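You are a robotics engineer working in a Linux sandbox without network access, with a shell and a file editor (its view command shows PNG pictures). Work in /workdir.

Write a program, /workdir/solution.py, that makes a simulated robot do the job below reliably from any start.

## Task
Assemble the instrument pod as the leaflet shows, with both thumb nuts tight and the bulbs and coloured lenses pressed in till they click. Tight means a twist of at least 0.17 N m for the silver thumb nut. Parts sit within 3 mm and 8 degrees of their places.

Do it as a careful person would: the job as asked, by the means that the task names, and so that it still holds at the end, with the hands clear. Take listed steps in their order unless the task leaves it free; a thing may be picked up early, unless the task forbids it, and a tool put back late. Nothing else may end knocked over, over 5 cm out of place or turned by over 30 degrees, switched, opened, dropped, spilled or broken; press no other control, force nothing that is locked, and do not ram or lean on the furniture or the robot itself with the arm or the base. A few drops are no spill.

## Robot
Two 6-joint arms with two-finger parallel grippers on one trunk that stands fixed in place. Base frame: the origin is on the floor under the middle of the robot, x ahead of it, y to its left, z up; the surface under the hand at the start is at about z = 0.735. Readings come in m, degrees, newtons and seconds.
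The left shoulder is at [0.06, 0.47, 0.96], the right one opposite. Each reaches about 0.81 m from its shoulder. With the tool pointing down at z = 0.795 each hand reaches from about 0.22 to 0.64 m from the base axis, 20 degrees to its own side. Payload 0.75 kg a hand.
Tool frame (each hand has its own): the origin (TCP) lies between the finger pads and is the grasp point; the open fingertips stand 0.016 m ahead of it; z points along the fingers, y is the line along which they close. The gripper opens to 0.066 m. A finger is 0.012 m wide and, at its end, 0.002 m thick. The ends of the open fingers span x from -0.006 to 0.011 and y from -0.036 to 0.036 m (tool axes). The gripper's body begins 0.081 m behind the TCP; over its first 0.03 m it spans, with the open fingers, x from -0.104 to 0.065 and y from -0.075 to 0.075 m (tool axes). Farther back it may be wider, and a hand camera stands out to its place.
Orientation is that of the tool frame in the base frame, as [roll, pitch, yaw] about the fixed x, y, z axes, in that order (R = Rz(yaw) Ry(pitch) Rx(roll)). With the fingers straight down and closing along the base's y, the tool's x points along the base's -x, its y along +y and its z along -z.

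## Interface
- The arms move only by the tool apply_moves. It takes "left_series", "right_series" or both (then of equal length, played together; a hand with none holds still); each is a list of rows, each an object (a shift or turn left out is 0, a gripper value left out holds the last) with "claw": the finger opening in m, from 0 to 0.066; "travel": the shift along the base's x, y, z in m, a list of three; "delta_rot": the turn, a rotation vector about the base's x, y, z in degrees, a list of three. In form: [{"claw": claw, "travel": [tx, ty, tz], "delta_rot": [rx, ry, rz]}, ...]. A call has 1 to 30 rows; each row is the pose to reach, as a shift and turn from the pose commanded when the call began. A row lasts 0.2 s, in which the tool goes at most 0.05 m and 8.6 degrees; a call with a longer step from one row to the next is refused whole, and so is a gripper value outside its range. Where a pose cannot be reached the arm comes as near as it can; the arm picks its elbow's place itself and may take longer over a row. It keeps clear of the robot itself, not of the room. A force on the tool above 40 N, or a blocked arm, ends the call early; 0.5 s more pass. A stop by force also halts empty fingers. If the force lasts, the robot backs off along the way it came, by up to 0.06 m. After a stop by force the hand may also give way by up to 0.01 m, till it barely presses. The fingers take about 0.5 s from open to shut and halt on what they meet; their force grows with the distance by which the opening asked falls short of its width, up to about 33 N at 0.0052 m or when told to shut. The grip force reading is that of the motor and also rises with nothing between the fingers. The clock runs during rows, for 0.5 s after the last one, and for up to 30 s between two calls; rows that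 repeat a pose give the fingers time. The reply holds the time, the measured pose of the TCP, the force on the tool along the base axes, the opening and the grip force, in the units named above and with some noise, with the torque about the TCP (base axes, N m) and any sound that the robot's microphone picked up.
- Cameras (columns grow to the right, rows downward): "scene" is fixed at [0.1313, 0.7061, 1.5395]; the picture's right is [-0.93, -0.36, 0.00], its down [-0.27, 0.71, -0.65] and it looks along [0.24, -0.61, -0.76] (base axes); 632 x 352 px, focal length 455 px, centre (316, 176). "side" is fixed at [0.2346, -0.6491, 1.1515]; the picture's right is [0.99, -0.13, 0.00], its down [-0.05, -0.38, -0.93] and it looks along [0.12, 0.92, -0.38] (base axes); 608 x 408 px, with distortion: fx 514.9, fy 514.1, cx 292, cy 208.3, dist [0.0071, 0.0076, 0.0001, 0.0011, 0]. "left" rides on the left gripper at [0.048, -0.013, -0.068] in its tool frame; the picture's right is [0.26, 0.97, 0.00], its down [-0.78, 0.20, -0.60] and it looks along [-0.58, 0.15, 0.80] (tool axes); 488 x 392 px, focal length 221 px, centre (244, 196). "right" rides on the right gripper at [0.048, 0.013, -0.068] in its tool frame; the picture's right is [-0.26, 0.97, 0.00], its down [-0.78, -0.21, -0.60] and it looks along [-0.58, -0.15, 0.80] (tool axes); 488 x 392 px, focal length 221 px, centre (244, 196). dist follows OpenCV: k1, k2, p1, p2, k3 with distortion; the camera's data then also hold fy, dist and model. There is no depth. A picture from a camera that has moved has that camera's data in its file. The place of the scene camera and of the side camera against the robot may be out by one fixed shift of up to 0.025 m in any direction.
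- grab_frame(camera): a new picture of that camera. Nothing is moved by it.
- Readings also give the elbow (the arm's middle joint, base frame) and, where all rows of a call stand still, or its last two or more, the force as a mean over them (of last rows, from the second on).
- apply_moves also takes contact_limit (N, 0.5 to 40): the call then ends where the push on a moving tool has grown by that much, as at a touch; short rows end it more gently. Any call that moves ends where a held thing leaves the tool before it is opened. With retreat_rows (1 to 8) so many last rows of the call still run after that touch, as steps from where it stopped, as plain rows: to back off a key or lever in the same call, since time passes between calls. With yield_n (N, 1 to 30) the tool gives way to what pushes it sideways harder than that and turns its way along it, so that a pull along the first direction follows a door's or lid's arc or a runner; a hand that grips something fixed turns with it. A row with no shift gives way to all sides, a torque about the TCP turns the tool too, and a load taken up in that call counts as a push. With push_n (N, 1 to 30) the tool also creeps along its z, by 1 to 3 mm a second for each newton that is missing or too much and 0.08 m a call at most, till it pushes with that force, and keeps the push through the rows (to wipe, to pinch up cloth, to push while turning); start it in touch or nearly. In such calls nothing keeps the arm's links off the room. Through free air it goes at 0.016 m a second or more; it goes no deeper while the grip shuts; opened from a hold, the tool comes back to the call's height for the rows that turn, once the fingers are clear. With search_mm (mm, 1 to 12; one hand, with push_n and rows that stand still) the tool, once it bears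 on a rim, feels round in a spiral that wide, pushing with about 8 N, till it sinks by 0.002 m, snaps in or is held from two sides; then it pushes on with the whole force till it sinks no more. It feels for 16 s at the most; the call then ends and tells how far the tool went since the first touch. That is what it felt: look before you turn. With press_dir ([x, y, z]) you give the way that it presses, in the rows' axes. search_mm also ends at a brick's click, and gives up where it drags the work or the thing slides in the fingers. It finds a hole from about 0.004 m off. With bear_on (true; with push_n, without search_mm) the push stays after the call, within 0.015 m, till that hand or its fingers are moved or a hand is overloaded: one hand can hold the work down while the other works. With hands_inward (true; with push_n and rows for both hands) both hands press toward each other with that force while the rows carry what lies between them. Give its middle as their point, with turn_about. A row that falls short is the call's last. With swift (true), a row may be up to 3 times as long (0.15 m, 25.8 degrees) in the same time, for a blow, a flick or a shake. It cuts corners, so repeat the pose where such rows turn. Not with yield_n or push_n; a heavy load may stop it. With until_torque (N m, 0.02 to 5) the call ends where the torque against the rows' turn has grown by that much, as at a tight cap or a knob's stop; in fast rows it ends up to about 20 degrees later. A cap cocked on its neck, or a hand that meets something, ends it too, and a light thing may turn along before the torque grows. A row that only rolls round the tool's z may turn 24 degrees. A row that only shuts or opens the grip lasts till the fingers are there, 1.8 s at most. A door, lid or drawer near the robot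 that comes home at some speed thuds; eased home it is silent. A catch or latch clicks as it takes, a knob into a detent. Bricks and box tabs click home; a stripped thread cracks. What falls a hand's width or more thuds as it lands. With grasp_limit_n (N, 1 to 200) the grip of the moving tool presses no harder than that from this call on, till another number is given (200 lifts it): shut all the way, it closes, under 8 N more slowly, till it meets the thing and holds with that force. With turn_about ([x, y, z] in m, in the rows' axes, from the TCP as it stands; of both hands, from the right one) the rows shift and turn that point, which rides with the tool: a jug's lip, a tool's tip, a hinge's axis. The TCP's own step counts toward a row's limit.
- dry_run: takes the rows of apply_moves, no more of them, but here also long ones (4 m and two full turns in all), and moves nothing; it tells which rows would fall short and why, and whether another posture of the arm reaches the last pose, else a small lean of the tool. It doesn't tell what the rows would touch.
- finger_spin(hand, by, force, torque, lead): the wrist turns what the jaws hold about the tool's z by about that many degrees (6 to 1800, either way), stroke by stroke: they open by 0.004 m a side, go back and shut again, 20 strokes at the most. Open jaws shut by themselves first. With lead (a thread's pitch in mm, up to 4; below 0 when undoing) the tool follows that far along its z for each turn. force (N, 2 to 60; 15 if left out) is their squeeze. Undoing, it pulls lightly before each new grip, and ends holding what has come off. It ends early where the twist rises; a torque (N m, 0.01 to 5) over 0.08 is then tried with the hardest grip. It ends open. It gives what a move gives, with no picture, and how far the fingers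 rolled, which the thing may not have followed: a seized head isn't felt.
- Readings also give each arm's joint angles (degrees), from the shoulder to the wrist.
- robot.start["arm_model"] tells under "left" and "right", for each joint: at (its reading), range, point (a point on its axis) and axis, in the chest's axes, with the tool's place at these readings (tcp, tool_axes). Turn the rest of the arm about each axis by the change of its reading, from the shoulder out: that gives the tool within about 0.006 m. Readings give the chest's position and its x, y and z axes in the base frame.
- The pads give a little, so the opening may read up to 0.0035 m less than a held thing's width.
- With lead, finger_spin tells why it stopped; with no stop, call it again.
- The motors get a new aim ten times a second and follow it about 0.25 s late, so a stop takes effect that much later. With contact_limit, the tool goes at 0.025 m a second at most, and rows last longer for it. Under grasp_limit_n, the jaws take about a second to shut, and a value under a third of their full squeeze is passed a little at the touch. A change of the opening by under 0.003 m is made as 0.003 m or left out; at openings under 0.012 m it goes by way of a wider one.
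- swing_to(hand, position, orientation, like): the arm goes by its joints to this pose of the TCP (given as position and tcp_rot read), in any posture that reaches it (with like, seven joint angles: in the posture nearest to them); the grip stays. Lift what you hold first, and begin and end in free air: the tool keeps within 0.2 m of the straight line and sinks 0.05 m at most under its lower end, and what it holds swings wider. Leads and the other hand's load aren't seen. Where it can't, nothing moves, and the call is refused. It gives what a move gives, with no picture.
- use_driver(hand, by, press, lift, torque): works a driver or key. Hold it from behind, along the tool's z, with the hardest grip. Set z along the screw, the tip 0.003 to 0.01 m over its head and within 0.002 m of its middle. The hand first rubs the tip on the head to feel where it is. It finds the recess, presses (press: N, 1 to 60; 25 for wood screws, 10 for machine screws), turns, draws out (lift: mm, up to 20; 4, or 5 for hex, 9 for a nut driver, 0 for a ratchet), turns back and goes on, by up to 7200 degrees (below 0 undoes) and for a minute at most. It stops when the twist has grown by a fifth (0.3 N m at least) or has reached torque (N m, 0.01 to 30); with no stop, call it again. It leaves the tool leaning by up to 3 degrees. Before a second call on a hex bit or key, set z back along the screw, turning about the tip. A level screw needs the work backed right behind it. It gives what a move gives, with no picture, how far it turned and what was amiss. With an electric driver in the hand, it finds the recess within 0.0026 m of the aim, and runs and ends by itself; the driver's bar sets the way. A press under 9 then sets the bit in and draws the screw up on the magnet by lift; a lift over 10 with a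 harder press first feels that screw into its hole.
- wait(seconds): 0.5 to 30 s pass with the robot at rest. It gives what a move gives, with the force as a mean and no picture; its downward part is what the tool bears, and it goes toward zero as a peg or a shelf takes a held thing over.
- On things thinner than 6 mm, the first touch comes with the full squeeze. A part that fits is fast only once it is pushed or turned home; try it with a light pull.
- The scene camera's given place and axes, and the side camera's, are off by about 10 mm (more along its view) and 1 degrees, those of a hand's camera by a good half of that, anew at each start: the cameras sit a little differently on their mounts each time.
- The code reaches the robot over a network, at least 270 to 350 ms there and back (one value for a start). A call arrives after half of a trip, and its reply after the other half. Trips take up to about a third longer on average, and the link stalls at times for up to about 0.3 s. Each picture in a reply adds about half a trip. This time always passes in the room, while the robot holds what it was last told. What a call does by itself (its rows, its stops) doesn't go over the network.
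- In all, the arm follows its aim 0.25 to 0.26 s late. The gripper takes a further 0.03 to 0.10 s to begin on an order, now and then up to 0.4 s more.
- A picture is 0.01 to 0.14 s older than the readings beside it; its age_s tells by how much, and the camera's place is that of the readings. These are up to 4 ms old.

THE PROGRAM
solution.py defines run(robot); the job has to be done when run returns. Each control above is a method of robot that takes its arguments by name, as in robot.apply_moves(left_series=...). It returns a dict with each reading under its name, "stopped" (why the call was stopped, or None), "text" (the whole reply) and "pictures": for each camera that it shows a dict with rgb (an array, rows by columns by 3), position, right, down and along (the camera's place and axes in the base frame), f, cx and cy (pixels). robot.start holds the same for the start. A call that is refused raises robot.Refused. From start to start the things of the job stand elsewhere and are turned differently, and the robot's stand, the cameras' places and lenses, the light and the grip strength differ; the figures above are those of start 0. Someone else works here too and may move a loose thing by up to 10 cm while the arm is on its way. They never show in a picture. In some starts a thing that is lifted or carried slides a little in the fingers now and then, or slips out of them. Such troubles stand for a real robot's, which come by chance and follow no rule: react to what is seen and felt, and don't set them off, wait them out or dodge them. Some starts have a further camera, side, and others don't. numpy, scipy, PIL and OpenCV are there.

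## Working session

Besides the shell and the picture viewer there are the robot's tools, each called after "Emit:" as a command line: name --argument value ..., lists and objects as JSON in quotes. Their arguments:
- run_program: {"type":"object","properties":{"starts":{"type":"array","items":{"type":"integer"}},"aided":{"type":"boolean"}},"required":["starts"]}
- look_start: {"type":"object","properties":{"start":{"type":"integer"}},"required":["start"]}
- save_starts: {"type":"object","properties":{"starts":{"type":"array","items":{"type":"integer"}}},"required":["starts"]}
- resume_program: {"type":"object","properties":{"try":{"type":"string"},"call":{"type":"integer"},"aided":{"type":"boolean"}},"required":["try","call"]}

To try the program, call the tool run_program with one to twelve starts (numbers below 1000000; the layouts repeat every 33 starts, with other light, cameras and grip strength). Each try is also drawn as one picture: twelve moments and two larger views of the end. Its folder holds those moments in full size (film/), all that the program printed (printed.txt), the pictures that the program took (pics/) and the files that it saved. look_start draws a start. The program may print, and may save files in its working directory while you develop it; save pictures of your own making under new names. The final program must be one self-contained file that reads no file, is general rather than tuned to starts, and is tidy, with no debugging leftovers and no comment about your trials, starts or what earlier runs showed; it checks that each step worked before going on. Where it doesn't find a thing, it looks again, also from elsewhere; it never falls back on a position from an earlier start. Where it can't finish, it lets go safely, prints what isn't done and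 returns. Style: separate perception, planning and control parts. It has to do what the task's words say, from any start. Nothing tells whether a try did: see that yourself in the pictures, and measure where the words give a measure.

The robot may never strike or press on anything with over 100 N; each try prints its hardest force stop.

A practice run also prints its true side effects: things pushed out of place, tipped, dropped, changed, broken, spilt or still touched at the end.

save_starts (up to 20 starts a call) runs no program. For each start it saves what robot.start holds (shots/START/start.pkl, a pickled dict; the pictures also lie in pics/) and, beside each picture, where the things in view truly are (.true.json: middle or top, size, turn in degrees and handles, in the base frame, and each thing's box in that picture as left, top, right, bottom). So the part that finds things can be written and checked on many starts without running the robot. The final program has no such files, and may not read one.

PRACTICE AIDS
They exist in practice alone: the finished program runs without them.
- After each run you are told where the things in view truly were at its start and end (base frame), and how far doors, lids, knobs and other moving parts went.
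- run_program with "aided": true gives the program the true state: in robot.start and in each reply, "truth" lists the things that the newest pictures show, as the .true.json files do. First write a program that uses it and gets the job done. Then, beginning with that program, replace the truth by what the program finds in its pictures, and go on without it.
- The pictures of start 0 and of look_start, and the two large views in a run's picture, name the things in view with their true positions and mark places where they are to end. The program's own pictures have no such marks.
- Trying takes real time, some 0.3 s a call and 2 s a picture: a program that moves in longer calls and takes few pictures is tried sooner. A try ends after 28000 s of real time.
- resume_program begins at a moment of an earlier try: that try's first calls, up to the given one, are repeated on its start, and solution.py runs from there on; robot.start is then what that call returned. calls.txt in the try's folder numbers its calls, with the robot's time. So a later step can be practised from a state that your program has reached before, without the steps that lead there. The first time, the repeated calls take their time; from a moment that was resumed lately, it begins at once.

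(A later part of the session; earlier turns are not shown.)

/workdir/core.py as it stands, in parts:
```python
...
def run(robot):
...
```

Emit:
run_program --starts '[57,61,34,41,63,33,48,51,54,56,64,55]' --aided true

```text
start 57: the program ran to its end; ended at 1937 s after 967 calls; force stops 0; side effects: none; picture: runs/021_start57/film.png
truly, at the start (base frame, m): black pod back middle [0.308, 0.086, 0.77], turned -87.0 degrees; speedometer middle [0.397, 0.269, 0.762], turned -175.0 degrees; fuel gauge middle [0.474, 0.365, 0.757], turned 176.0 degrees; teal pod fascia middle [0.425, 0.092, 0.759], turned -87.0 degrees; small panel bulb middle [0.203, 0.135, 0.751], turned 25.0 degrees; small panel bulb middle [0.209, 0.174, 0.751], turned 28.0 degrees; small panel bulb middle [0.227, 0.396, 0.741], turned -124.0 degrees; silver thumb nut middle [0.476, -0.113, 0.751], turned -40.0 degrees; silver thumb nut middle [0.461, -0.193, 0.751], turned 104.0 degrees; green warning lens middle [0.271, -0.255, 0.741], turned -119.0 degrees; blue warning lens middle [0.233, -0.112, 0.751], turned 16.0 degrees; red warning lens middle [0.433, -0.06, 0.751], turned 147.0 degrees; pod parts board middle [0.328, 0.087, 0.745], turned -87.0 degrees; pod leaflet middle [0.639, 0.016, 0.868], turned -94.0 degrees
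truly, at the end (base frame, m): black pod back middle [0.304, 0.096, 0.77], turned -97.0 degrees; speedometer middle [0.311, 0.14, 0.766], turned -97.0 degrees; fuel gauge middle [0.299, 0.043, 0.766], turned -97.0 degrees; teal pod fascia middle [0.304, 0.096, 0.778], turned -96.0 degrees; small panel bulb middle [0.328, 0.085, 0.763], turned 7.0 degrees; small panel bulb middle [0.303, 0.088, 0.763], turned 83.0 degrees; small panel bulb middle [0.278, 0.091, 0.763], turned 68.0 degrees; silver thumb nut middle [0.315, 0.191, 0.789], turned -122.0 degrees; silver thumb nut middle [0.293, 0.002, 0.789], turned -109.0 degrees; green warning lens middle [0.328, 0.085, 0.794], turned -81.0 degrees; blue warning lens middle [0.303, 0.088, 0.794], turned -81.0 degrees; red warning lens middle [0.278, 0.091, 0.794], turned 83.0 degrees; yellow patch lead middle [0.464, -0.415, 0.737]; red patch lead middle [0.464, -0.545, 0.737]; orange work shirt middle [0.539, 0.595, 0.781], its own corners (two of the hem, then the upper outer ends) [[0.499, 0.635, 0.737], [0.433, 0.561, 0.737], [0.555, 0.535, 0.736], [0.463, 0.702, 0.736]], the middle of its top edge [0.54, 0.597, 0.737], 12% lying open; yellow plug middle [0.559, -0.451, 0.741], turned -90.0 degrees

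start 61: the program ran to its end; ended at 1801 s after 931 calls; force stops 0; side effects: none; picture: runs/021_start61/film.png
truly, at the start (base frame, m): black pod back middle [0.317, -0.032, 0.77], turned -89.0 degrees; speedometer middle [0.311, 0.152, 0.762], turned -117.0 degrees; fuel gauge middle [0.477, 0.2, 0.762], turned -129.0 degrees; teal pod fascia middle [0.434, -0.03, 0.759], turned -89.0 degrees; small panel bulb middle [0.205, 0.257, 0.751], turned -128.0 degrees; small panel bulb middle [0.206, -0.032, 0.751], turned 37.0 degrees; small panel bulb middle [0.227, 0.078, 0.751], turned -157.0 degrees; silver thumb nut middle [0.35, -0.217, 0.751], turned -175.0 degrees; silver thumb nut middle [0.496, -0.316, 0.746], turned 133.0 degrees; green warning lens middle [0.236, 0.047, 0.751], turned 44.0 degrees; blue warning lens middle [0.26, -0.294, 0.751], turned -22.0 degrees; red warning lens middle [0.388, -0.203, 0.751], turned 18.0 degrees; pod parts board middle [0.337, -0.032, 0.745], turned -89.0 degrees; pod leaflet middle [0.655, 0.045, 0.868], turned -99.0 degrees
truly, at the end (base frame, m): black pod back middle [0.327, -0.023, 0.77], turned -96.0 degrees; speedometer middle [0.333, 0.022, 0.766], turned -96.0 degrees; fuel gauge middle [0.323, -0.076, 0.766], turned -95.0 degrees; teal pod fascia middle [0.327, -0.023, 0.778], turned -96.0 degrees; small panel bulb middle [0.301, -0.029, 0.763], turned 69.0 degrees; small panel bulb middle [0.351, -0.034, 0.763], turned -37.0 degrees; small panel bulb middle [0.326, -0.031, 0.763], turned 39.0 degrees; silver thumb nut middle [0.336, 0.071, 0.789], turned 99.0 degrees; silver thumb nut middle [0.317, -0.118, 0.789], turned -150.0 degrees; green warning lens middle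 [0.351, -0.033, 0.794], turned 69.0 degrees; blue warning lens middle [0.326, -0.031, 0.794], turned -96.0 degrees; red warning lens middle [0.301, -0.028, 0.794], turned -20.0 degrees; orange work shirt middle [0.539, 0.495, 0.781], its own corners (two of the hem, then the upper outer ends) [[0.499, 0.535, 0.737], [0.433, 0.46, 0.737], [0.555, 0.435, 0.736], [0.463, 0.601, 0.736]], the middle of its top edge [0.54, 0.497, 0.737], 12% lying open; yellow patch lead middle [0.464, -0.515, 0.737]; yellow plug middle [0.559, -0.479, 0.741], turned -90.0 degrees; red patch lead middle [0.464, -0.645, 0.737]

start 34: the program ran to its end; ended at 651 s after 385 calls; force stops 0; side effects: none; picture: runs/021_start34/film.png
truly, at the start (base frame, m): black pod back middle [0.365, -0.03, 0.77], turned -90.0 degrees; speedometer middle [0.31, 0.314, 0.752], turned 131.0 degrees; fuel gauge middle [0.498, 0.201, 0.762], turned 6.0 degrees; teal pod fascia middle [0.482, -0.03, 0.759], turned -90.0 degrees; small panel bulb middle [0.224, 0.059, 0.741], turned -92.0 degrees; small panel bulb middle [0.209, 0.168, 0.741], turned -2.0 degrees; small panel bulb middle [0.292, 0.049, 0.751], turned -21.0 degrees; silver thumb nut middle [0.544, -0.199, 0.741], turned -10.0 degrees; silver thumb nut middle [0.523, -0.27, 0.751], turned -78.0 degrees; green warning lens middle [0.277, -0.183, 0.751], turned -171.0 degrees; blue warning lens middle [0.357, -0.341, 0.741], turned 102.0 degrees; red warning lens middle [0.48, -0.215, 0.751], turned 66.0 degrees; yellow patch lead middle [0.514, -0.515, 0.737]; yellow plug middle [0.609, -0.479, 0.741], turned -90.0 degrees; pod leaflet middle [0.72, -0.096, 0.868], turned -85.0 degrees; pod parts board middle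 [0.385, -0.03, 0.745], turned -90.0 degrees
truly, at the end (base frame, m): black pod back middle [0.36, -0.025, 0.77], turned -90.0 degrees; speedometer middle [0.362, 0.02, 0.766], turned -91.0 degrees; fuel gauge middle [0.362, -0.078, 0.766], turned -91.0 degrees; teal pod fascia middle [0.36, -0.025, 0.778], turned -91.0 degrees; small panel bulb middle [0.36, -0.033, 0.763], turned -30.0 degrees; small panel bulb middle [0.335, -0.033, 0.763], turned 82.0 degrees; small panel bulb middle [0.385, -0.033, 0.763], turned 164.0 degrees; silver thumb nut middle [0.544, -0.199, 0.741], turned -10.0 degrees; silver thumb nut middle [0.523, -0.27, 0.751], turned -78.0 degrees; green warning lens middle [0.277, -0.183, 0.751], turned -171.0 degrees; blue warning lens middle [0.357, -0.341, 0.741], turned 102.0 degrees; red warning lens middle [0.481, -0.215, 0.751], turned 67.0 degrees; pod leaflet middle [0.72, -0.096, 0.868], turned -85.0 degrees; pod parts board middle [0.385, -0.03, 0.745], turned -90.0 degrees; yellow plug middle [0.609, -0.479, 0.741], turned -90.0 degrees; yellow patch lead middle [0.514, -0.515, 0.737]

start 41: the program ran to its end; ended at 1965 s after 995 calls; force stops 0; side effects: none; picture: runs/021_start41/film.png
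truly, at the start (base frame, m): black pod back middle [0.365, 0.12, 0.77], turned -90.0 degrees; speedometer middle [0.449, 0.434, 0.759], turned 17.0 degrees; fuel gauge middle [0.35, 0.384, 0.762], turned 5.0 degrees; teal pod fascia middle [0.482, 0.12, 0.759], turned -90.0 degrees; small panel bulb middle [0.288, 0.277, 0.751], turned 42.0 degrees; small panel bulb middle [0.293, 0.211, 0.751], turned 74.0 degrees; small panel bulb middle [0.273, 0.392, 0.751], turned -42.0 degrees; silver thumb nut middle [0.559, 0.139, 0.741], turned -15.0 degrees; silver thumb nut middle [0.506, -0.121, 0.751], turned 104.0 degrees; green warning lens middle [0.302, -0.086, 0.751], turned 21.0 degrees; blue warning lens middle [0.224, 0.066, 0.744], turned 33.0 degrees; red warning lens middle [0.372, -0.033, 0.751], turned 13.0 degrees; pod parts board middle [0.385, 0.12, 0.745], turned -90.0 degrees; orange work shirt middle [0.589, 0.645, 0.781], its own corners (two of the hem, then the upper outer ends) [[0.549, 0.685, 0.737], [0.483, 0.611, 0.737], [0.605, 0.585, 0.736], [0.513, 0.752, 0.736]], the middle of its top edge [0.59, 0.647, 0.737], 12% lying open; pod leaflet middle [0.719, 0.177, 0.868], turned -89.0 degrees
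truly, at the end (base frame, m): black pod back middle [0.345, 0.128, 0.77], turned -102.0 degrees; speedometer middle [0.356, 0.171, 0.766], turned -102.0 degrees; fuel gauge middle [0.335, 0.076, 0.766], turned -104.0 degrees; teal pod fascia middle [0.345, 0.128, 0.778], turned -102.0 degrees; small panel bulb middle [0.343, 0.12, 0.763], turned 78.0 degrees; small panel bulb middle [0.368, 0.115, 0.763], turned -162.0 degrees; small panel bulb middle [0.319, 0.126, 0.763], turned 63.0 degrees; silver thumb nut middle [0.364, 0.221, 0.789], turned 96.0 degrees; silver thumb nut middle [0.325, 0.035, 0.789], turned -7.0 degrees; green warning lens middle [0.368, 0.115, 0.794], turned -87.0 degrees; blue warning lens middle [0.343, 0.121, 0.794], turned 18.0 degrees; red warning lens middle [0.319, 0.126, 0.794], turned -86.0 degrees; red patch lead middle [0.514, -0.495, 0.737]; yellow patch lead middle [0.514, -0.365, 0.737]; red plug middle [0.609, -0.459, 0.741], turned -90.0 degrees; yellow plug middle [0.609, -0.401, 0.741], turned -90.0 degrees

start 63: the program ran to its end; ended at 1919 s after 1005 calls; force stops 0; side effects: none; picture: runs/021_start63/film.png
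truly, at the start (base frame, m): black pod back middle [0.418, 0.06, 0.77], turned -90.0 degrees; speedometer middle [0.367, 0.424, 0.752], turned 71.0 degrees; fuel gauge middle [0.518, 0.329, 0.762], turned -23.0 degrees; teal pod fascia middle [0.554, 0.109, 0.759], turned -90.0 degrees; small panel bulb middle [0.321, 0.179, 0.751], turned 170.0 degrees; small panel bulb middle [0.304, 0.149, 0.751], turned -169.0 degrees; small panel bulb middle [0.296, 0.355, 0.751], turned 166.0 degrees; silver thumb nut middle [0.42, -0.108, 0.751], turned 142.0 degrees; silver thumb nut middle [0.497, -0.217, 0.751], turned -27.0 degrees; green warning lens middle [0.313, -0.288, 0.741], turned 64.0 degrees; blue warning lens middle [0.27, 0.074, 0.744], turned 158.0 degrees; red warning lens middle [0.613, -0.039, 0.741], turned -120.0 degrees; pod parts board middle [0.438, 0.06, 0.745], turned -90.0 degrees
truly, at the end (base frame, m): black pod back middle [0.421, 0.067, 0.77], turned -97.0 degrees; speedometer middle [0.428, 0.111, 0.766], turned -97.0 degrees; fuel gauge middle [0.417, 0.014, 0.766], turned -96.0 degrees; teal pod fascia middle [0.422, 0.066, 0.778], turned -97.0 degrees; small panel bulb middle [0.42, 0.059, 0.763], turned -172.0 degrees; small panel bulb middle [0.445, 0.056, 0.763], turned 174.0 degrees; small panel bulb middle [0.395, 0.061, 0.763], turned 68.0 degrees; silver thumb nut middle [0.432, 0.161, 0.789], turned -12.0 degrees; silver thumb nut middle [0.41, -0.028, 0.789], turned -159.0 degrees; green warning lens middle [0.446, 0.055, 0.794], turned 84.0 degrees; blue warning lens middle [0.421, 0.058, 0.794], turned 97.0 degrees; red warning lens middle [0.396, 0.061, 0.794], turned -157.0 degrees; yellow patch lead middle [0.564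, -0.415, 0.737]; red patch lead middle [0.564, -0.545, 0.737]

start 33: the program ran to its end; ended at 1640 s after 869 calls; force stops 0; side effects: none; picture: runs/021_start33/film.png
truly, at the start (base frame, m): black pod back middle [0.393, 0.125, 0.77], turned -91.0 degrees; speedometer middle [0.461, 0.448, 0.757], turned -1.0 degrees; fuel gauge middle [0.459, 0.367, 0.762], turned 37.0 degrees; teal pod fascia middle [0.51, 0.122, 0.759], turned -91.0 degrees; small panel bulb middle [0.281, 0.174, 0.751], turned -34.0 degrees; small panel bulb middle [0.306, 0.325, 0.751], turned -104.0 degrees; small panel bulb middle [0.29, 0.072, 0.751], turned -144.0 degrees; silver thumb nut middle [0.505, -0.04, 0.751], turned 147.0 degrees; silver thumb nut middle [0.525, -0.14, 0.751], turned 96.0 degrees; green warning lens middle [0.287, -0.117, 0.751], turned 159.0 degrees; blue warning lens middle [0.427, -0.079, 0.751], turned 65.0 degrees; red warning lens middle [0.567, -0.011, 0.741], turned -28.0 degrees; pod parts board middle [0.413, 0.124, 0.745], turned -91.0 degrees; pod leaflet middle [0.776, 0.159, 0.868], turned -86.0 degrees; yellow patch lead middle [0.564, -0.365, 0.737]
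truly, at the end (base frame, m): black pod back middle [0.391, 0.124, 0.77], turned -92.0 degrees; speedometer middle [0.394, 0.169, 0.766], turned -94.0 degrees; fuel gauge middle [0.391, 0.071, 0.766], turned -90.0 degrees; teal pod fascia middle [0.391, 0.124, 0.778], turned -92.0 degrees; small panel bulb middle [0.391, 0.116, 0.763], turned 163.0 degrees; small panel bulb middle [0.366, 0.117, 0.763], turned 73.0 degrees; small panel bulb middle [0.416, 0.115, 0.763], turned -137.0 degrees; silver thumb nut middle [0.394, 0.219, 0.789], turned -64.0 degrees; silver thumb nut middle [0.388, 0.029, 0.789], turned 38.0 degrees; green warning lens middle [0.416, 0.115, 0.794], turned -92.0 degrees; blue warning lens middle [0.391, 0.116, 0.794], turned -91.0 degrees; red warning lens middle [0.366, 0.117, 0.794], turned -119.0 degrees; red patch lead middle [0.564, -0.495, 0.737]; yellow patch lead middle [0.564, -0.365, 0.737]

start 48: the program ran to its end; ended at 1901 s after 973 calls; force stops 0; side effects: none; picture: runs/021_start48/film.png
truly, at the start (base frame, m): black pod back middle [0.423, -0.063, 0.77], turned -87.0 degrees; speedometer middle [0.589, 0.132, 0.759], turned 179.0 degrees; fuel gauge middle [0.469, 0.211, 0.762], turned 5.0 degrees; teal pod fascia middle [0.54, -0.055, 0.759], turned -87.0 degrees; small panel bulb middle [0.307, 0.213, 0.751], turned -76.0 degrees; small panel bulb middle [0.348, 0.055, 0.751], turned 61.0 degrees; small panel bulb middle [0.278, 0.004, 0.741], turned -172.0 degrees; silver thumb nut middle [0.478, -0.198, 0.751], turned -173.0 degrees; silver thumb nut middle [0.532, -0.406, 0.741], turned -57.0 degrees; green warning lens middle [0.308, -0.047, 0.751], turned 82.0 degrees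; blue warning lens middle [0.475, -0.281, 0.751], turned 18.0 degrees; red warning lens middle [0.561, -0.221, 0.751], turned -107.0 degrees; pod parts board middle [0.443, -0.061, 0.745], turned -87.0 degrees
truly, at the end (base frame, m): black pod back middle [0.408, -0.046, 0.77], turned -99.0 degrees; speedometer middle [0.417, -0.002, 0.766], turned -100.0 degrees; fuel gauge middle [0.401, -0.099, 0.766], turned -99.0 degrees; teal pod fascia middle [0.408, -0.046, 0.778], turned -99.0 degrees; small panel bulb middle [0.382, -0.05, 0.763], turned 65.0 degrees; small panel bulb middle [0.432, -0.058, 0.763], turned 141.0 degrees; small panel bulb middle [0.407, -0.054, 0.763], turned -31.0 degrees; silver thumb nut middle [0.423, 0.048, 0.789], turned 75.0 degrees; silver thumb nut middle [0.393, -0.14, 0.789], turned -173.0 degrees; green warning lens middle [0.431, -0.058, 0.794], turned -67.0 degrees; blue warning lens middle [0.407, -0.054, 0.794], turned -111.0 degrees; red warning lens middle [0.382, -0.05, 0.794], turned -99.0 degrees; yellow patch lead middle [0.564, -0.565, 0.737]; orange work shirt middle [0.639, 0.445, 0.781], its own corners (two of the hem, then the upper outer ends) [[0.599, 0.485, 0.737], [0.533, 0.41, 0.737], [0.655, 0.385, 0.736], [0.563, 0.551, 0.736]], the middle of its top edge [0.64, 0.447, 0.737], 12% lying open

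start 51: the program ran to its end; ended at 1968 s after 1007 calls; force stops 0; side effects: none; picture: runs/021_start51/film.png
truly, at the start (base frame, m): black pod back middle [0.365, 0.07, 0.77], turned -90.0 degrees; speedometer middle [0.385, 0.383, 0.759], turned 159.0 degrees; fuel gauge middle [0.468, 0.347, 0.762], turned 155.0 degrees; teal pod fascia middle [0.482, 0.07, 0.759], turned -90.0 degrees; small panel bulb middle [0.288, 0.137, 0.751], turned -167.0 degrees; small panel bulb middle [0.265, 0.223, 0.751], turned 154.0 degrees; small panel bulb middle [0.221, 0.061, 0.741], turned 179.0 degrees; silver thumb nut middle [0.418, -0.073, 0.751], turned 43.0 degrees; silver thumb nut middle [0.445, -0.209, 0.751], turned 176.0 degrees; green warning lens middle [0.377, -0.186, 0.751], turned -137.0 degrees; blue warning lens middle [0.26, -0.253, 0.741], turned 56.0 degrees; red warning lens middle [0.548, -0.036, 0.741], turned -119.0 degrees; pod parts board middle [0.385, 0.07, 0.745], turned -90.0 degrees; pod leaflet middle [0.708, 0.096, 0.868], turned -81.0 degrees; yellow patch lead middle [0.514, -0.415, 0.737]
truly, at the end (base frame, m): black pod back middle [0.357, 0.077, 0.77], turned -96.0 degrees; speedometer middle [0.363, 0.122, 0.766], turned -96.0 degrees; fuel gauge middle [0.352, 0.025, 0.766], turned -97.0 degrees; teal pod fascia middle [0.357, 0.077, 0.778], turned -97.0 degrees; small panel bulb middle [0.381, 0.067, 0.763], turned -172.0 degrees; small panel bulb middle [0.331, 0.072, 0.763], turned 70.0 degrees; small panel bulb middle [0.356, 0.07, 0.763], turned -135.0 degrees; silver thumb nut middle [0.367, 0.172, 0.789], turned 163.0 degrees; silver thumb nut middle [0.346, -0.017, 0.789], turned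 -178.0 degrees; green warning lens middle [0.381, 0.066, 0.794], turned -52.0 degrees; blue warning lens middle [0.356, 0.069, 0.794], turned -81.0 degrees; red warning lens middle [0.331, 0.072, 0.794], turned -81.0 degrees; yellow patch lead middle [0.514, -0.415, 0.737]; red patch lead middle [0.514, -0.545, 0.737]; orange work shirt middle [0.589, 0.595, 0.781], its own corners (two of the hem, then the upper outer ends) [[0.549, 0.635, 0.737], [0.483, 0.56, 0.737], [0.605, 0.535, 0.736], [0.513, 0.701, 0.736]], the middle of its top edge [0.59, 0.597, 0.737], 12% lying open

start 54: the program ran to its end; ended at 1746 s after 904 calls; force stops 0; side effects: none; picture: runs/021_start54/film.png
truly, at the start (base frame, m): black pod back middle [0.403, -0.086, 0.77], turned -91.0 degrees; speedometer middle [0.538, 0.142, 0.762], turned 139.0 degrees; fuel gauge middle [0.426, 0.237, 0.752], turned -18.0 degrees; teal pod fascia middle [0.53, -0.04, 0.759], turned 86.0 degrees; small panel bulb middle [0.314, 0.008, 0.751], turned -78.0 degrees; small panel bulb middle [0.317, -0.038, 0.751], turned -162.0 degrees; small panel bulb middle [0.31, 0.148, 0.751], turned 177.0 degrees; silver thumb nut middle [0.536, -0.253, 0.751], turned 39.0 degrees; silver thumb nut middle [0.513, -0.374, 0.751], turned -90.0 degrees; green warning lens middle [0.362, -0.377, 0.751], turned 70.0 degrees; blue warning lens middle [0.325, -0.146, 0.751], turned -160.0 degrees; red warning lens middle [0.6, -0.248, 0.741], turned 43.0 degrees; pod parts board middle [0.423, -0.086, 0.745], turned -91.0 degrees
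truly, at the end (base frame, m): black pod back middle [0.4, -0.086, 0.77], turned -90.0 degrees; speedometer middle [0.401, -0.041, 0.766], turned -90.0 degrees; fuel gauge middle [0.401, -0.139, 0.766], turned -90.0 degrees; teal pod fascia middle [0.4, -0.086, 0.778], turned -90.0 degrees; small panel bulb middle [0.4, -0.094, 0.763], turned -165.0 degrees; small panel bulb middle [0.425, -0.094, 0.763], turned -180.0 degrees; small panel bulb middle [0.375, -0.094, 0.763], turned 75.0 degrees; silver thumb nut middle [0.4, 0.009, 0.789], turned 18.0 degrees; silver thumb nut middle [0.399, -0.181, 0.789], turned -78.0 degrees; green warning lens middle [0.424, -0.094, 0.794], turned -74.0 degrees; blue warning lens middle [0.399, -0.094, 0.794], turned 164.0 degrees; red warning lens middle [0.374, -0.094, 0.794], turned -90.0 degrees; yellow patch lead middle [0.564, -0.565, 0.737]; orange work shirt middle [0.639, 0.445, 0.781], its own corners (two of the hem, then the upper outer ends) [[0.599, 0.485, 0.737], [0.533, 0.41, 0.737], [0.655, 0.385, 0.736], [0.563, 0.551, 0.736]], the middle of its top edge [0.64, 0.447, 0.737], 12% lying open

start 56: the program ran to its end; ended at 1951 s after 1009 calls; force stops 0; side effects: none; picture: runs/021_start56/film.png
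truly, at the start (base frame, m): black pod back middle [0.409, 0.026, 0.77], turned -93.0 degrees; speedometer middle [0.374, 0.36, 0.752], turned -51.0 degrees; fuel gauge middle [0.394, 0.254, 0.762], turned -101.0 degrees; teal pod fascia middle [0.526, 0.02, 0.759], turned -93.0 degrees; small panel bulb middle [0.248, 0.027, 0.741], turned 0.0 degrees; small panel bulb middle [0.342, 0.156, 0.751], turned -54.0 degrees; small panel bulb middle [0.317, -0.031, 0.751], turned 33.0 degrees; silver thumb nut middle [0.528, -0.13, 0.751], turned -67.0 degrees; silver thumb nut middle [0.507, -0.287, 0.747], turned 94.0 degrees; green warning lens middle [0.294, -0.176, 0.751], turned -155.0 degrees; blue warning lens middle [0.4, -0.183, 0.751], turned -5.0 degrees; red warning lens middle [0.442, -0.131, 0.751], turned 32.0 degrees; pod parts board middle [0.429, 0.025, 0.745], turned -93.0 degrees; yellow patch lead middle [0.564, -0.465, 0.737]; yellow plug middle [0.659, -0.429, 0.741], turned -90.0 degrees
truly, at the end (base frame, m): black pod back middle [0.397, 0.043, 0.77], turned -108.0 degrees; speedometer middle [0.412, 0.086, 0.766], turned -108.0 degrees; fuel gauge middle [0.382, -0.008, 0.766], turned -110.0 degrees; teal pod fascia middle [0.397, 0.044, 0.778], turned -107.0 degrees; small panel bulb middle [0.37, 0.043, 0.763], turned 129.0 degrees; small panel bulb middle [0.394, 0.035, 0.763], turned -78.0 degrees; small panel bulb middle [0.418, 0.028, 0.763], turned 163.0 degrees; silver thumb nut middle [0.425, 0.134, 0.789], turned -90.0 degrees; silver thumb nut middle [0.368, -0.047, 0.789], turned 84.0 degrees; green warning lens middle [0.419, 0.029, 0.794], turned -92.0 degrees; blue warning lens middle [0.395, 0.036, 0.794], turned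 -167.0 degrees; red warning lens middle [0.371, 0.043, 0.794], turned -153.0 degrees; yellow patch lead middle [0.564, -0.465, 0.737]; red patch lead middle [0.564, -0.595, 0.737]; orange work shirt middle [0.639, 0.545, 0.781], its own corners (two of the hem, then the upper outer ends) [[0.599, 0.585, 0.737], [0.533, 0.511, 0.737], [0.655, 0.485, 0.736], [0.563, 0.652, 0.736]], the middle of its top edge [0.64, 0.547, 0.737], 12% lying open

start 64: the program ran to its end; ended at 2071 s after 1076 calls; force stops 0; side effects: none; picture: runs/021_start64/film.png
truly, at the start (base frame, m): black pod back middle [0.415, 0.02, 0.77], turned -90.0 degrees; speedometer middle [0.486, 0.279, 0.762], turned -91.0 degrees; fuel gauge middle [0.377, 0.339, 0.757], turned -55.0 degrees; teal pod fascia middle [0.54, -0.056, 0.759], turned 95.0 degrees; small panel bulb middle [0.335, 0.162, 0.751], turned 133.0 degrees; small panel bulb middle [0.286, 0.335, 0.741], turned 5.0 degrees; small panel bulb middle [0.292, 0.16, 0.751], turned -134.0 degrees; silver thumb nut middle [0.436, -0.118, 0.751], turned -179.0 degrees; silver thumb nut middle [0.524, -0.278, 0.751], turned -82.0 degrees; green warning lens middle [0.456, -0.289, 0.741], turned 25.0 degrees; blue warning lens middle [0.353, -0.096, 0.751], turned -178.0 degrees; red warning lens middle [0.494, 0.11, 0.751], turned -66.0 degrees; pod parts board middle [0.435, 0.02, 0.745], turned -90.0 degrees; yellow patch lead middle [0.564, -0.465, 0.737]
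truly, at the end (base frame, m): black pod back middle [0.41, 0.021, 0.77], turned -87.0 degrees; speedometer middle [0.409, 0.067, 0.766], turned -86.0 degrees; fuel gauge middle [0.414, -0.032, 0.766], turned -84.0 degrees; teal pod fascia middle [0.41, 0.022, 0.778], turned -87.0 degrees; small panel bulb middle [0.435, 0.015, 0.763], turned 123.0 degrees; small panel bulb middle [0.385, 0.012, 0.763], turned 78.0 degrees; small panel bulb middle [0.41, 0.013, 0.763], turned 168.0 degrees; silver thumb nut middle [0.405, 0.116, 0.789], turned 95.0 degrees; silver thumb nut middle [0.415, -0.073, 0.789], turned 136.0 degrees; green warning lens middle [0.435, 0.015, 0.794], turned 124.0 degrees; blue warning lens middle [0.41, 0.014, 0.794], turned -87.0 degrees; red warning lens middle [0.385, 0.012, 0.794], turned 97.0 degrees; yellow patch lead middle [0.564, -0.465, 0.737]; red patch lead middle [0.564, -0.595, 0.737]; orange work shirt middle [0.639, 0.545, 0.781], its own corners (two of the hem, then the upper outer ends) [[0.599, 0.585, 0.737], [0.533, 0.51, 0.737], [0.655, 0.485, 0.736], [0.563, 0.651, 0.736]], the middle of its top edge [0.64, 0.547, 0.737], 12% lying open

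start 55: the program ran to its end; ended at 1832 s after 977 calls; force stops 0; side effects: none; picture: runs/021_start55/film.png
truly, at the start (base frame, m): black pod back middle [0.415, 0.02, 0.77], turned -90.0 degrees; speedometer middle [0.402, 0.337, 0.759], turned 129.0 degrees; fuel gauge middle [0.445, 0.217, 0.762], turned -96.0 degrees; teal pod fascia middle [0.532, 0.02, 0.759], turned -90.0 degrees; small panel bulb middle [0.298, 0.336, 0.741], turned -170.0 degrees; small panel bulb middle [0.326, 0.277, 0.751], turned -18.0 degrees; small panel bulb middle [0.314, 0.12, 0.751], turned 179.0 degrees; silver thumb nut middle [0.507, -0.123, 0.751], turned -51.0 degrees; silver thumb nut middle [0.578, -0.182, 0.751], turned 111.0 degrees; green warning lens middle [0.421, -0.3, 0.741], turned -78.0 degrees; blue warning lens middle [0.327, -0.201, 0.751], turned 175.0 degrees; red warning lens middle [0.417, -0.15, 0.751], turned 19.0 degrees; pod parts board middle [0.435, 0.02, 0.745], turned -90.0 degrees; yellow patch lead middle [0.564, -0.465, 0.737]; yellow plug middle [0.659, -0.429, 0.741], turned -90.0 degrees; pod leaflet middle [0.77, -0.004, 0.868], turned -107.0 degrees
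truly, at the end (base frame, m): black pod back middle [0.396, 0.033, 0.77], turned -102.0 degrees; speedometer middle [0.408, 0.076, 0.766], turned -101.0 degrees; fuel gauge middle [0.386, -0.019, 0.766], turned -103.0 degrees; teal pod fascia middle [0.396, 0.033, 0.778], turned -102.0 degrees; small panel bulb middle [0.37, 0.03, 0.763], turned 39.0 degrees; small panel bulb middle [0.394, 0.025, 0.763], turned -130.0 degrees; small panel bulb middle [0.419, 0.02, 0.763], turned 167.0 degrees; silver thumb nut middle [0.416, 0.126, 0.789], turned -132.0 degrees; silver thumb nut middle [0.376, -0.06, 0.789], turned -22.0 degrees; green warning lens middle [0.419, 0.02, 0.794], turned -87.0 degrees; blue warning lens middle [0.394, 0.025, 0.794], turned -163.0 degrees; red warning lens middle [0.37, 0.03, 0.794], turned -87.0 degrees; yellow patch lead middle [0.564, -0.465, 0.737]; red patch lead middle [0.564, -0.595, 0.737]; orange work shirt middle [0.639, 0.545, 0.781], its own corners (two of the hem, then the upper outer ends) [[0.599, 0.585, 0.737], [0.533, 0.51, 0.737], [0.655, 0.485, 0.736], [0.563, 0.651, 0.736]], the middle of its top edge [0.64, 0.547, 0.737], 12% lying open
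```

```bash
cd /workdir; rm -rf src_021; cp -r src src_021; for s in 57 61 34 41 63 33 48 51 54 56 64 55; do echo "== $s"; grep -hE "PRINT|GAVE|EXC|Traceback|LOSE|REFUSED|END|crack|thud|left the tool" runs/021_start$s/log.txt | cut -c1-170 | head -14; done
```

```text
== 57
[171 311s] REFUSED swing_to it found no way there; nothing moved
[668 1409s]    > apply_moves stopped in row 22 (right hand): the held thing left the tool; the commanded pose is now the measured one stopped in row 22 (right hand): the 
[674 1417s] PRINT Trying again: the fingers slipped off the thumb nut
[711 1494s]    > apply_moves stopped in row 20 (right hand): the held thing left the tool; the commanded pose is now the measured one stopped in row 20 (right hand): the 
[717 1502s] PRINT Trying again: the fingers slipped off the thumb nut
[759 1586s] GAVE UP 7 the fingers missed the thumb nut
[942 1897s] REFUSED swing_to it found no way there; nothing moved
[965 1937s] END cpu 128 wall 3953 mem 224 fitted 11
== 61
[7 7s] PRINT Trying again: the left camera's picture did not match the board
[178 303s] REFUSED swing_to it found no way there; nothing moved
[180 310s] REFUSED swing_to it found no way there; nothing moved
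[253 437s] REFUSED swing_to it found no way there; nothing moved
[255 443s] REFUSED swing_to it found no way there; nothing moved
[519 1002s]    > apply_moves stopped in row 23 (left hand): the held thing left the tool; the commanded pose is now the measured one stopped in row 23 (left hand): the he
[525 1010s] PRINT Trying again: the fingers slipped off the thumb nut
[844 1671s] REFUSED swing_to it found no way there; nothing moved
[885 1738s] REFUSED swing_to it found no way there; nothing moved
[925 1801s] END cpu 129 wall 3700 mem 229 fitted 11
== 34
[385 650s] PRINT Trying again: no way was found to bring the thumb nut to its place
[385 650s] LOSE thumb nut [180 -171 -5]
[385 650s] PRINT Trying again: the right arm has no free way
[385 650s] LOSE thumb nut [158 -241 6]
[385 650s] PRINT Trying again: the right arm has no free way
[385 650s] GAVE UP 6 the right arm has no free way
[385 650s] PRINT Trying again: the right arm has no free way
[385 650s] PRINT Trying again: the right arm has no free way
[385 650s] PRINT Trying again: the right arm has no free way
[385 650s] GAVE UP 7 the right arm has no free way
[385 650s] LOSE green lens [-88 -152 6]
[385 650s] PRINT Trying again: the right arm has no free way
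[385 650s] PRINT Trying again: the right arm has no free way
[385 650s] PRINT Trying again: the right arm has no free way
== 41
[649 1321s]    > apply_moves stopped in row 8 (right hand): the held thing left the tool; the commanded pose is now the measured one stopped in row 8 (right hand): the he
[655 1329s] PRINT Trying again: the fingers slipped off the thumb nut
[691 1383s]    > apply_moves stopped in row 4 (right hand): the held thing left the tool; the commanded pose is now the measured one stopped in row 4 (right hand): the he
[697 1391s] PRINT Trying again: the fingers slipped off the thumb nut
[838 1652s] PRINT Trying again: the fingers did not shut on the blue lens as they should
[858 1704s] PRINT Trying again: the right arm fell short: out of reach
[875 1753s] PRINT Trying again: the fingers did not shut on the blue lens as they should
[995 1965s] END cpu 197 wall 3915 mem 229 fitted 11
== 63
[151 253s] REFUSED swing_to it found no way there; nothing moved
[153 261s] REFUSED swing_to it found no way there; nothing moved
[299 509s] PRINT Trying again: the fuel gauge has moved
[304 515s] LOSE fuel gauge [98 268 17]
[311 526s] PRINT Trying again: the fuel gauge was not where it had been
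[524 1006s]    > apply_moves stopped in row 18 (left hand): the held thing left the tool; the commanded pose is now the measured one stopped in row 18 (left hand): the he
[530 1014s] PRINT Trying again: the fingers slipped off the thumb nut
[595 1121s] PRINT Trying again: the right arm fell short: out of reach
[1003 1919s] END cpu 129 wall 3661 mem 224 fitted 11
== 33
[76 134s] PRINT Trying again: the bulb has moved
[80 142s] LOSE bulb [-101 -54 6]
[87 152s] PRINT Trying again: the bulb was not where it had been
[167 288s] REFUSED swing_to it found no way there; nothing moved
[840 1595s] REFUSED swing_to it found no way there; nothing moved
[867 1640s] END cpu 122 wall 3348 mem 227 fitted 11
== 48
[155 278s] REFUSED swing_to it found no way there; nothing moved
[701 1446s]    > apply_moves stopped in row 7 (right hand): the held thing left the tool; the commanded pose is now the measured one stopped in row 7 (right hand): the he
[707 1455s] PRINT Trying again: the fingers slipped off the thumb nut
[740 1511s]    > apply_moves stopped in row 9 (right hand): the held thing left the tool; the commanded pose is now the measured one stopped in row 9 (right hand): the he
[746 1519s] PRINT Trying again: the fingers slipped off the thumb nut
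[794 1595s]    > apply_moves stopped in row 10 (right hand): the held thing left the tool; the commanded pose is now the measured one stopped in row 10 (right hand): the 
[800 1604s] GAVE UP 7 the fingers slipped off the thumb nut
[819 1635s] REFUSED swing_to it found no way there; nothing moved
[881 1747s] REFUSED swing_to it found no way there; nothing moved
[943 1858s] REFUSED swing_to it found no way there; nothing moved
[969 1901s] END cpu 113 wall 4012 mem 224 fitted 11
== 51
[195 350s] REFUSED swing_to it found no way there; nothing moved
[197 357s] REFUSED swing_to it found no way there; nothing moved
[707 1472s]    > apply_moves stopped in row 11 (right hand): the held thing left the tool; the commanded pose is now the measured one stopped in row 11 (right hand): the 
[713 1481s] PRINT Trying again: the fingers slipped off the thumb nut
[1005 1968s] END cpu 133 wall 3843 mem 229 fitted 11
== 54
[140 234s] REFUSED swing_to it found no way there; nothing moved
[255 430s] LOSE speedometer [133 233 17]
[263 444s] PRINT Trying again: the speedometer was not where it had been
[278 473s]    > apply_moves stopped in row 8 (left hand): the held thing left the tool; the commanded pose is now the measured one stopped in row 8 (left hand): the held 
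[280 476s] LOSE speedometer [93 217 91]
[287 485s]   FAILED in fit the left arm fell short: stopped in row 8 (left hand): the held thing left the tool; the commanded pose is now the measured one
[287 485s] PRINT Trying again: the left arm fell short: stopped in row 8 (left hand): the held thing left the tool; the commanded pose is now the measured one
[903 1746s] END cpu 110 wall 3576 mem 225 fitted 11
== 56
[127 218s] LOSE bulb [-74 127 6]
[135 230s] PRINT Trying again: the bulb was not where it had been
[361 619s]    > apply_moves stopped in row 5 (left hand): the held thing left the tool; the commanded pose is now the measured one stopped in row 5 (left hand): the held 
[363 622s] LOSE fascia [120 -1 69]
[371 632s]   FAILED in fit the left arm fell short: stopped in row 5 (left hand): the held thing left the tool; the commanded pose is now the measured one
[371 632s] PRINT Trying again: the left arm fell short: stopped in row 5 (left hand): the held thing left the tool; the commanded pose is now the measured one
[719 1475s]    > apply_moves stopped in row 17 (right hand): the held thing left the tool; the commanded pose is now the measured one stopped in row 17 (right hand): the 
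[725 1483s] PRINT Trying again: the fingers slipped off the thumb nut
[763 1546s]    > apply_moves stopped in row 18 (right hand): the held thing left the tool; the commanded pose is now the measured one stopped in row 18 (right hand): the 
[769 1555s] PRINT Trying again: the fingers slipped off the thumb nut
[824 1642s]    > apply_moves stopped in row 11 (right hand): the held thing left the tool; the commanded pose is now the measured one stopped in row 11 (right hand): the 
[830 1650s] GAVE UP 7 the fingers slipped off the thumb nut
[979 1899s] REFUSED swing_to it found no way there; nothing moved
[981 1907s] REFUSED swing_to it found no way there; nothing moved
== 64
[70 130s] PRINT Trying again: the bulb has moved
[74 136s] LOSE bulb [-80 141 6]
[81 147s] PRINT Trying again: the bulb was not where it had been
[235 428s] REFUSED swing_to it found no way there; nothing moved
[314 561s] REFUSED swing_to it found no way there; nothing moved
[668 1254s] PRINT Trying again: the thumb nut would not go into its place
[802 1612s]    > apply_moves stopped in row 18 (right hand): the held thing left the tool; the commanded pose is now the measured one stopped in row 18 (right hand): the 
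[808 1620s] PRINT Trying again: the fingers slipped off the thumb nut
[879 1747s]    > swing_to stopped (right hand): the held thing left the tool; the commanded pose is now the measured one heard: thud | stopped (right hand): the held thin
[881 1750s] LOSE green lens [81 -298 179]
[888 1760s]   FAILED in fit the right arm was stopped on its way: stopped (right hand): the held thing left the tool; the commanded pose is now the measured one
[888 1760s] PRINT Trying again: the right arm was stopped on its way: stopped (right hand): the held thing left the tool; the commanded pose is now the measured one
[930 1835s] REFUSED swing_to it found no way there; nothing moved
[1044 2023s] REFUSED swing_to it found no way there; nothing moved
== 55
[81 138s] REFUSED swing_to it found no way there; nothing moved
[305 505s] LOSE fuel gauge [28 198 17]
[312 515s] PRINT Trying again: the fuel gauge was not where it had been
[692 1388s]    > apply_moves stopped in row 8 (right hand): the held thing left the tool; the commanded pose is now the measured one stopped in row 8 (right hand): the he
[698 1397s] PRINT Trying again: the fingers slipped off the thumb nut
[753 1480s]    > apply_moves stopped in row 16 (right hand): the held thing left the tool; the commanded pose is now the measured one stopped in row 16 (right hand): the 
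[759 1488s] PRINT Trying again: the fingers slipped off the thumb nut
[794 1542s]    > apply_moves stopped in row 6 (right hand): the held thing left the tool; the commanded pose is now the measured one stopped in row 6 (right hand): the he
[800 1550s] GAVE UP 7 the fingers slipped off the thumb nut
[881 1677s] REFUSED swing_to it found no way there; nothing moved
[883 1686s] REFUSED swing_to it found no way there; nothing moved
[974 1832s] END cpu 107 wall 3900 mem 223 fitted 11
```

```bash
cd /workdir; grep -h "calibrated" runs/021_start*/log.txt | cut -c1-140; echo; sed -n '/CK 5/,$p' runs/021_start34/log.txt | cut -c1-230 | head -70
```

```text
[30 37s] calibrated left 13 [1 2 2 1 1 2 3 2 3 4 2 3 5 2] stand 172
[61 75s] calibrated right 13 [1 2 3 2 2 3 3 4 2 2 2 4 6 3] stand 192
[30 38s] calibrated left 13 [1 4 4 2 3 2 10 3 4 4 4 3 2 1] stand 170
[60 78s] calibrated right 13 [1 7 4 1 2 2 2 6 5 3 4 6 4] stand 184
[30 39s] calibrated left 13 [1 4 3 1 2 3 7 5 5 2 3 3 2 1] stand 180
[61 79s] calibrated right 13 [1 3 2 4 3 2 2 3 2 4 3 2 3 3] stand 178
[30 38s] calibrated left 13 [1 4 6 2 3 1 4 2 1 4 2 5 2 2] stand 170
[60 78s] calibrated right 13 [1 5 9 2 2 3 6 4 3 4 4 1 5 8] stand 192
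[30 39s] calibrated left 13 [2 4 2 1 0 2 4 2 2 3 2 2 2 2] stand 180
[61 80s] calibrated right 13 [1 4 2 3 4 3 4 5 3 4 4 8 7] stand 170
[30 37s] calibrated left 13 [1 4 6 2 1 5 7 3 6 3 4 4 3 4] stand 166
[60 76s] calibrated right 13 [2 2 2 2 2 3 3 1 7 2 2 2 2 3] stand 182
[30 36s] calibrated left 13 [2 5 2 1 1 4 3 2 6 4 2 4 2 5] stand 174
[60 74s] calibrated right 13 [1 2 3 2 1 3 2 2 3 4 3 2 4 6] stand 172
[30 37s] calibrated left 13 [1 2 3 1 1 2 1 2 2 3 5 3 2] stand 172
[60 77s] calibrated right 13 [1 2 4 1 1 2 1 2 1 2 2 3 2 2] stand 184
[30 40s] calibrated left 13 [1 1 2 1 2 4 1 3 2 2 2 1 1] stand 174
[61 82s] calibrated right 13 [2 1 3 1 2 5 2 4 5 3 3 4 3] stand 174
[37 45s] calibrated left 13 [1 1 3 1 1 2 5 3 3 2 2 2 1 2] stand 188
[67 85s] calibrated right 13 [1 2 10 1 2 2 2 2 4 1 2 7 3] stand 178
[30 37s] calibrated left 13 [1 2 3 1 1 3 4 2 6 2 2 2 2 3] stand 180
[60 76s] calibrated right 13 [1 3 2 2 2 3 2 4 4 2 2 5 2 3] stand 188
[30 38s] calibrated left 13 [2 4 3 2 1 3 3 4 3 5 1 4 2 2] stand 186
[60 78s] calibrated right 13 [1 2 3 1 2 1 1 1 2 2 3 2 4 2] stand 176

[346 590s] CK 5
[346 590s] SEAT fascia (0, 0, 18.6)
[351 598s]   inspect fascia right [118 -2 14] 0.93/t0 0.93/t0 0.88/t0u 0.32/t1 0.29/t0u views 2
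[354 602s]   pod 0.90/172 [0.9 0.2 0.4 0.1 -0.1 0.1]
[354 602s] PICK fascia right final -22/-22 roll0 cost 0.3 open 34/34
[357 606s]   pick share 0.95 [-0.0 1.3 0.0 0.2 0.1 0.2]
[358 610s]   settle [0.4 0.7 0.9 0.1 -0.2 0.1]
[361 614s]   held 0.87/188 [0.0 0.0 -0.4 -0.2 -0.4 -0.2] open 21.1
[363 616s]   held 0.87/187 [-0.1 -0.0 0.0 -0.0 -0.2 -0.0] open 21.1
[363 616s]   dials True 0.71/44 [1.2 0.2 -0.3 -0.0 0.0 0.1]
[365 619s]   held 0.92/197 [0.0 -0.0 -0.0 0.0 -0.1 0.0] open 21.1
[365 619s]   dials True 0.82/49 [0.9 -0.5 -0.2 -0.0 0.0 0.3]
[368 624s]   settle [-0.3 0.4 0.1 0.1 0.0 -0.1]
[373 635s]   push 3 [0.7 0.8 -0.1 -0.0 -0.3 -0.0] [1 3 0]
[373 635s]   height -0.0
[374 635s]   truth fascia [0 1 33] t1 y0; pod [-5 5] 0
[375 636s]   push 1 [-0.4 -0.4 0.2 -0.0 0.0 -0.1] [-1 -3 -0]
[376 638s]   push 1 [-0.0 -0.2 0.1 -0.0 0.0 -0.0] [-0 -1 -1]
[383 648s]   pod 0.84/393 [0.6 -0.5 -0.5 0.1 0.2 -0.5]
[383 648s]   pod 0.84/393 [-0.0 -0.0 -0.5 0.1 0.2 0.0]
[383 648s]   sits True
[383 648s]   truth fascia [0 0 33] t0 y-1; pod [-5 5] 0
[383 648s] CK 6
[383 648s] SEAT thumb nut (0, 95, 42.5)
[385 650s]   inspect thumb nut right [180 -171 -5] 0.92/t164u 0.88/t180 0.88/t0 0.74/t3u 0.72/t0 views 1
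[385 650s]   FAILED in plan no way was found to bring the thumb nut to its place
[385 650s]   FAILED in fit no way was found to bring the thumb nut to its place
[385 650s] PRINT Trying again: no way was found to bring the thumb nut to its place
[385 650s] SEAT thumb nut (0, 95, 42.5)
[385 650s]   FAILED in plan no way was found to bring the thumb nut to its place
[385 650s] LOSE thumb nut [180 -171 -5]
[385 650s]   FAILED in inspect the right arm has no free way
[385 650s]   FAILED in fit the right arm has no free way
[385 650s] PRINT Trying again: the right arm has no free way
[385 650s] SEAT thumb nut (0, 95, 42.5)
[385 650s] LOSE thumb nut [158 -241 6]
[385 650s]   FAILED in inspect the right arm has no free way
[385 650s]   FAILED in fit the right arm has no free way
[385 650s] PRINT Trying again: the right arm has no free way
[385 650s] SEAT thumb nut (0, 95, 42.5)
[385 650s]   FAILED in fit the right arm has no free way
[385 650s] GAVE UP 6 the right arm has no free way
[385 650s] CK 7
[385 650s] SEAT thumb nut (0, -95, 42.5)
[385 650s]   FAILED in fit the right arm has no free way
[385 650s] PRINT Trying again: the right arm has no free way
[385 650s] SEAT thumb nut (0, -95, 42.5)
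[385 650s]   FAILED in fit the right arm has no free way
[385 650s] PRINT Trying again: the right arm has no free way
[385 650s] SEAT thumb nut (0, -95, 42.5)
[385 650s]   FAILED in fit the right arm has no free way
[385 650s] PRINT Trying again: the right arm has no free way
[385 650s] SEAT thumb nut (0, -95, 42.5)
[385 650s]   FAILED in fit the right arm has no free way
[385 650s] GAVE UP 7 the right arm has no free way
[385 650s] CK 8
[385 650s] SEAT green lens (25, -8, 40.1)
[385 650s] LOSE green lens [-88 -152 6]
[385 650s]   FAILED in inspect the right arm has no free way
[385 650s]   FAILED in fit the right arm has no free way
[385 650s] PRINT Trying again: the right arm has no free way
[385 650s] SEAT green lens (25, -8, 40.1)
[385 650s]   FAILED in fit the right arm has no free way
[385 650s] PRINT Trying again: the right arm has no free way
[385 650s] SEAT green lens (25, -8, 40.1)
[385 650s]   FAILED in fit the right arm has no free way
[385 650s] PRINT Trying again: the right arm has no free way
[385 650s] SEAT green lens (25, -8, 40.1)
[385 650s]   FAILED in fit the right arm has no free way
[385 650s] GAVE UP 8 the right arm has no free way
```

```bash
cd /workdir
sed -n '/CK 7/,/CK 8/p' runs/021_start57/log.txt | grep -E "NUT|TEAM|PRINT|GAVE|pod " | cut -c1-175 | tail -42
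```

```text
[560 1099s]   pod 0.91/121 [0.9 0.7 0.5 0.1 0.2 0.0]
[562 1101s]   pod 0.86/107 [0.3 -0.0 0.0 0.1 0.2 0.2]
[566 1107s]   truth nut [-0 95 44] t0 y-26; nut [0 -94 55] t1 y86; pod [4 -0] 0
[568 1110s]   pod 0.86/105 [-0.0 0.4 -0.0 0.1 0.2 -0.0]
[574 1120s]   truth nut [-1 95 44] t0 y-26; nut [0 -95 50] t0 y85; pod [5 1] 0
[583 1133s]   pod 0.77/326 [0.8 0.4 -0.0 -0.0 0.1 0.2]
[583 1133s]   pod 0.77/327 [0.0 0.0 -0.1 -0.0 0.1 0.0]
[583 1133s]   truth nut [-1 95 44] t0 y-26; nut [0 -95 50] t0 y85; pod [5 1] 0
[583 1133s] TEAM 1 0 108 [24 91 40]
[588 1141s]   pod 0.95/123 [-1.9 0.0 0.3 0.1 -0.0 -0.2]
[593 1149s]   pod 0.88/119 [2.1 0.1 -0.4 0.2 0.2 0.3]
[598 1167s]   NUT until 0.12 through from -112 hand 41.0 z 58.7 tq [0.02 0.07 0.00] w 23.7 [-4 -6 0] | yaw -128 z 49 pod -1 [3 2]
[604 1190s]   NUT until 0.12 through from -112 hand 40.6 z 58.3 tq [0.13 0.08 0.04] w 23.7 [-0 3 0] | yaw 16 z 49 pod 0 [4 1]
[610 1212s]   NUT until 0.12 through from -112 hand 40.9 z 58.2 tq [-0.07 0.13 0.02] w 23.5 [-0 3 -0] | yaw 162 z 48 pod -1 [3 1]
[617 1237s]   NUT until 0.12 through from -112 hand 40.9 z 59.4 tq [0.11 0.10 0.06] w 23.0 [-4 -4 -0] | yaw -53 z 48 pod 0 [3 1]
[623 1259s]   NUT until 0.12 through from -112 hand 40.6 z 58.6 tq [0.09 0.07 0.05] w 23.7 [3 7 -3] | yaw 92 z 47 pod 0 [5 1]
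[629 1282s]   NUT until 0.12 through from -112 hand 40.1 z 57.5 tq [-0.13 0.14 0.04] w 23.7 [5 7 2] | yaw -125 z 46 pod 1 [5 1]
[636 1306s]   NUT until 0.12 through from -112 hand 40.4 z 59.1 tq [-0.16 0.04 -0.06] w 23.7 [4 7 3] | yaw 20 z 45 pod 1 [5 2]
[642 1327s]   NUT until 0.12 through from -112 hand 40.4 z 58.9 tq [0.11 0.08 -0.08] w 23.7 [-3 -5 0] | yaw 164 z 45 pod 0 [4 1]
[648 1350s]   NUT until 0.12 through from -112 hand 40.7 z 60.1 tq [0.01 0.13 0.07] w 23.4 [1 2 -2] | yaw -50 z 46 pod 0 [4 2]
[654 1373s]   NUT until 0.12 through from -112 hand 41.0 z 59.4 tq [0.17 -0.01 0.12] w 23.7 [-4 -6 -1] | yaw 96 z 44 pod -1 [3 1]
[660 1388s]   NUT until 0.12 STOP from -112 hand -143.2 z 59.3 tq [0.01 -0.06 -0.10] w 22.5 [-1 -1 1] | yaw 62 z 44 pod -1 [3 3]
[669 1409s]   NUT until 0.22 STOP from -105 hand -141.7 z 59.0 tq [0.00 -0.04 -0.07] w 0.0 [-0 -2 0] | yaw 45 z 44 pod -2 [2 4]
[674 1417s] PRINT Trying again: the fingers slipped off the thumb nut
[674 1417s] TEAM 1 0 108 [25 91 40]
[680 1426s]   pod 0.99/126 [-4.2 3.4 0.9 -0.1 -0.2 -2.6]
[685 1434s]   pod 0.87/125 [2.8 -0.2 -0.2 0.1 0.2 0.5]
[691 1443s]   NUT until 0.12 STOP from -111 hand -105.8 z 59.1 tq [-0.08 -0.01 -0.24] w 23.5 [1 1 1] | yaw 44 z 44 pod -2 [2 4]
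[700 1461s]   NUT until 0.22 through from -105 hand -143.5 z 57.8 tq [-0.05 0.02 0.17] w 17.5 [2 1 4] | yaw 36 z 43 pod -2 [3 7]
[706 1480s]   NUT until 0.22 through from -105 hand -142.5 z 57.2 tq [0.00 0.07 0.27] w 23.7 [1 2 0] | yaw 32 z 44 pod -3 [2 5]
[712 1494s]   NUT until 0.22 STOP from -105 hand -137.2 z 57.8 tq [0.03 -0.08 -0.02] w 0.0 [0 -2 -0] | yaw 32 z 44 pod -4 [1 8]
[717 1502s] PRINT Trying again: the fingers slipped off the thumb nut
[717 1502s] TEAM 1 0 108 [26 94 40]
[723 1511s]   pod 0.92/144 [-2.3 4.1 0.1 -0.0 -0.1 -2.2]
[728 1519s]   pod 0.82/120 [0.9 -0.4 -0.2 0.2 0.5 0.1]
[733 1526s]   NUT until 0.12 STOP from -111 hand -107.7 z 59.4 tq [-0.03 0.05 -0.18] w 23.8 [-0 0 0] | yaw 23 z 43 pod -4 [1 8]
[744 1550s]   NUT until 0.22 through from -104 hand -142.1 z 59.8 tq [-0.04 0.09 0.19] w 23.7 [-2 -4 0] | yaw -9 z 43 pod -5 [1 8]
[750 1568s]   NUT until 0.22 through from -104 hand -142.5 z 58.4 tq [0.01 -0.04 0.00] w 20.0 [-1 -7 -1] | yaw -13 z 43 pod -6 [1 12]
[759 1586s] GAVE UP 7 the fingers missed the thumb nut
```

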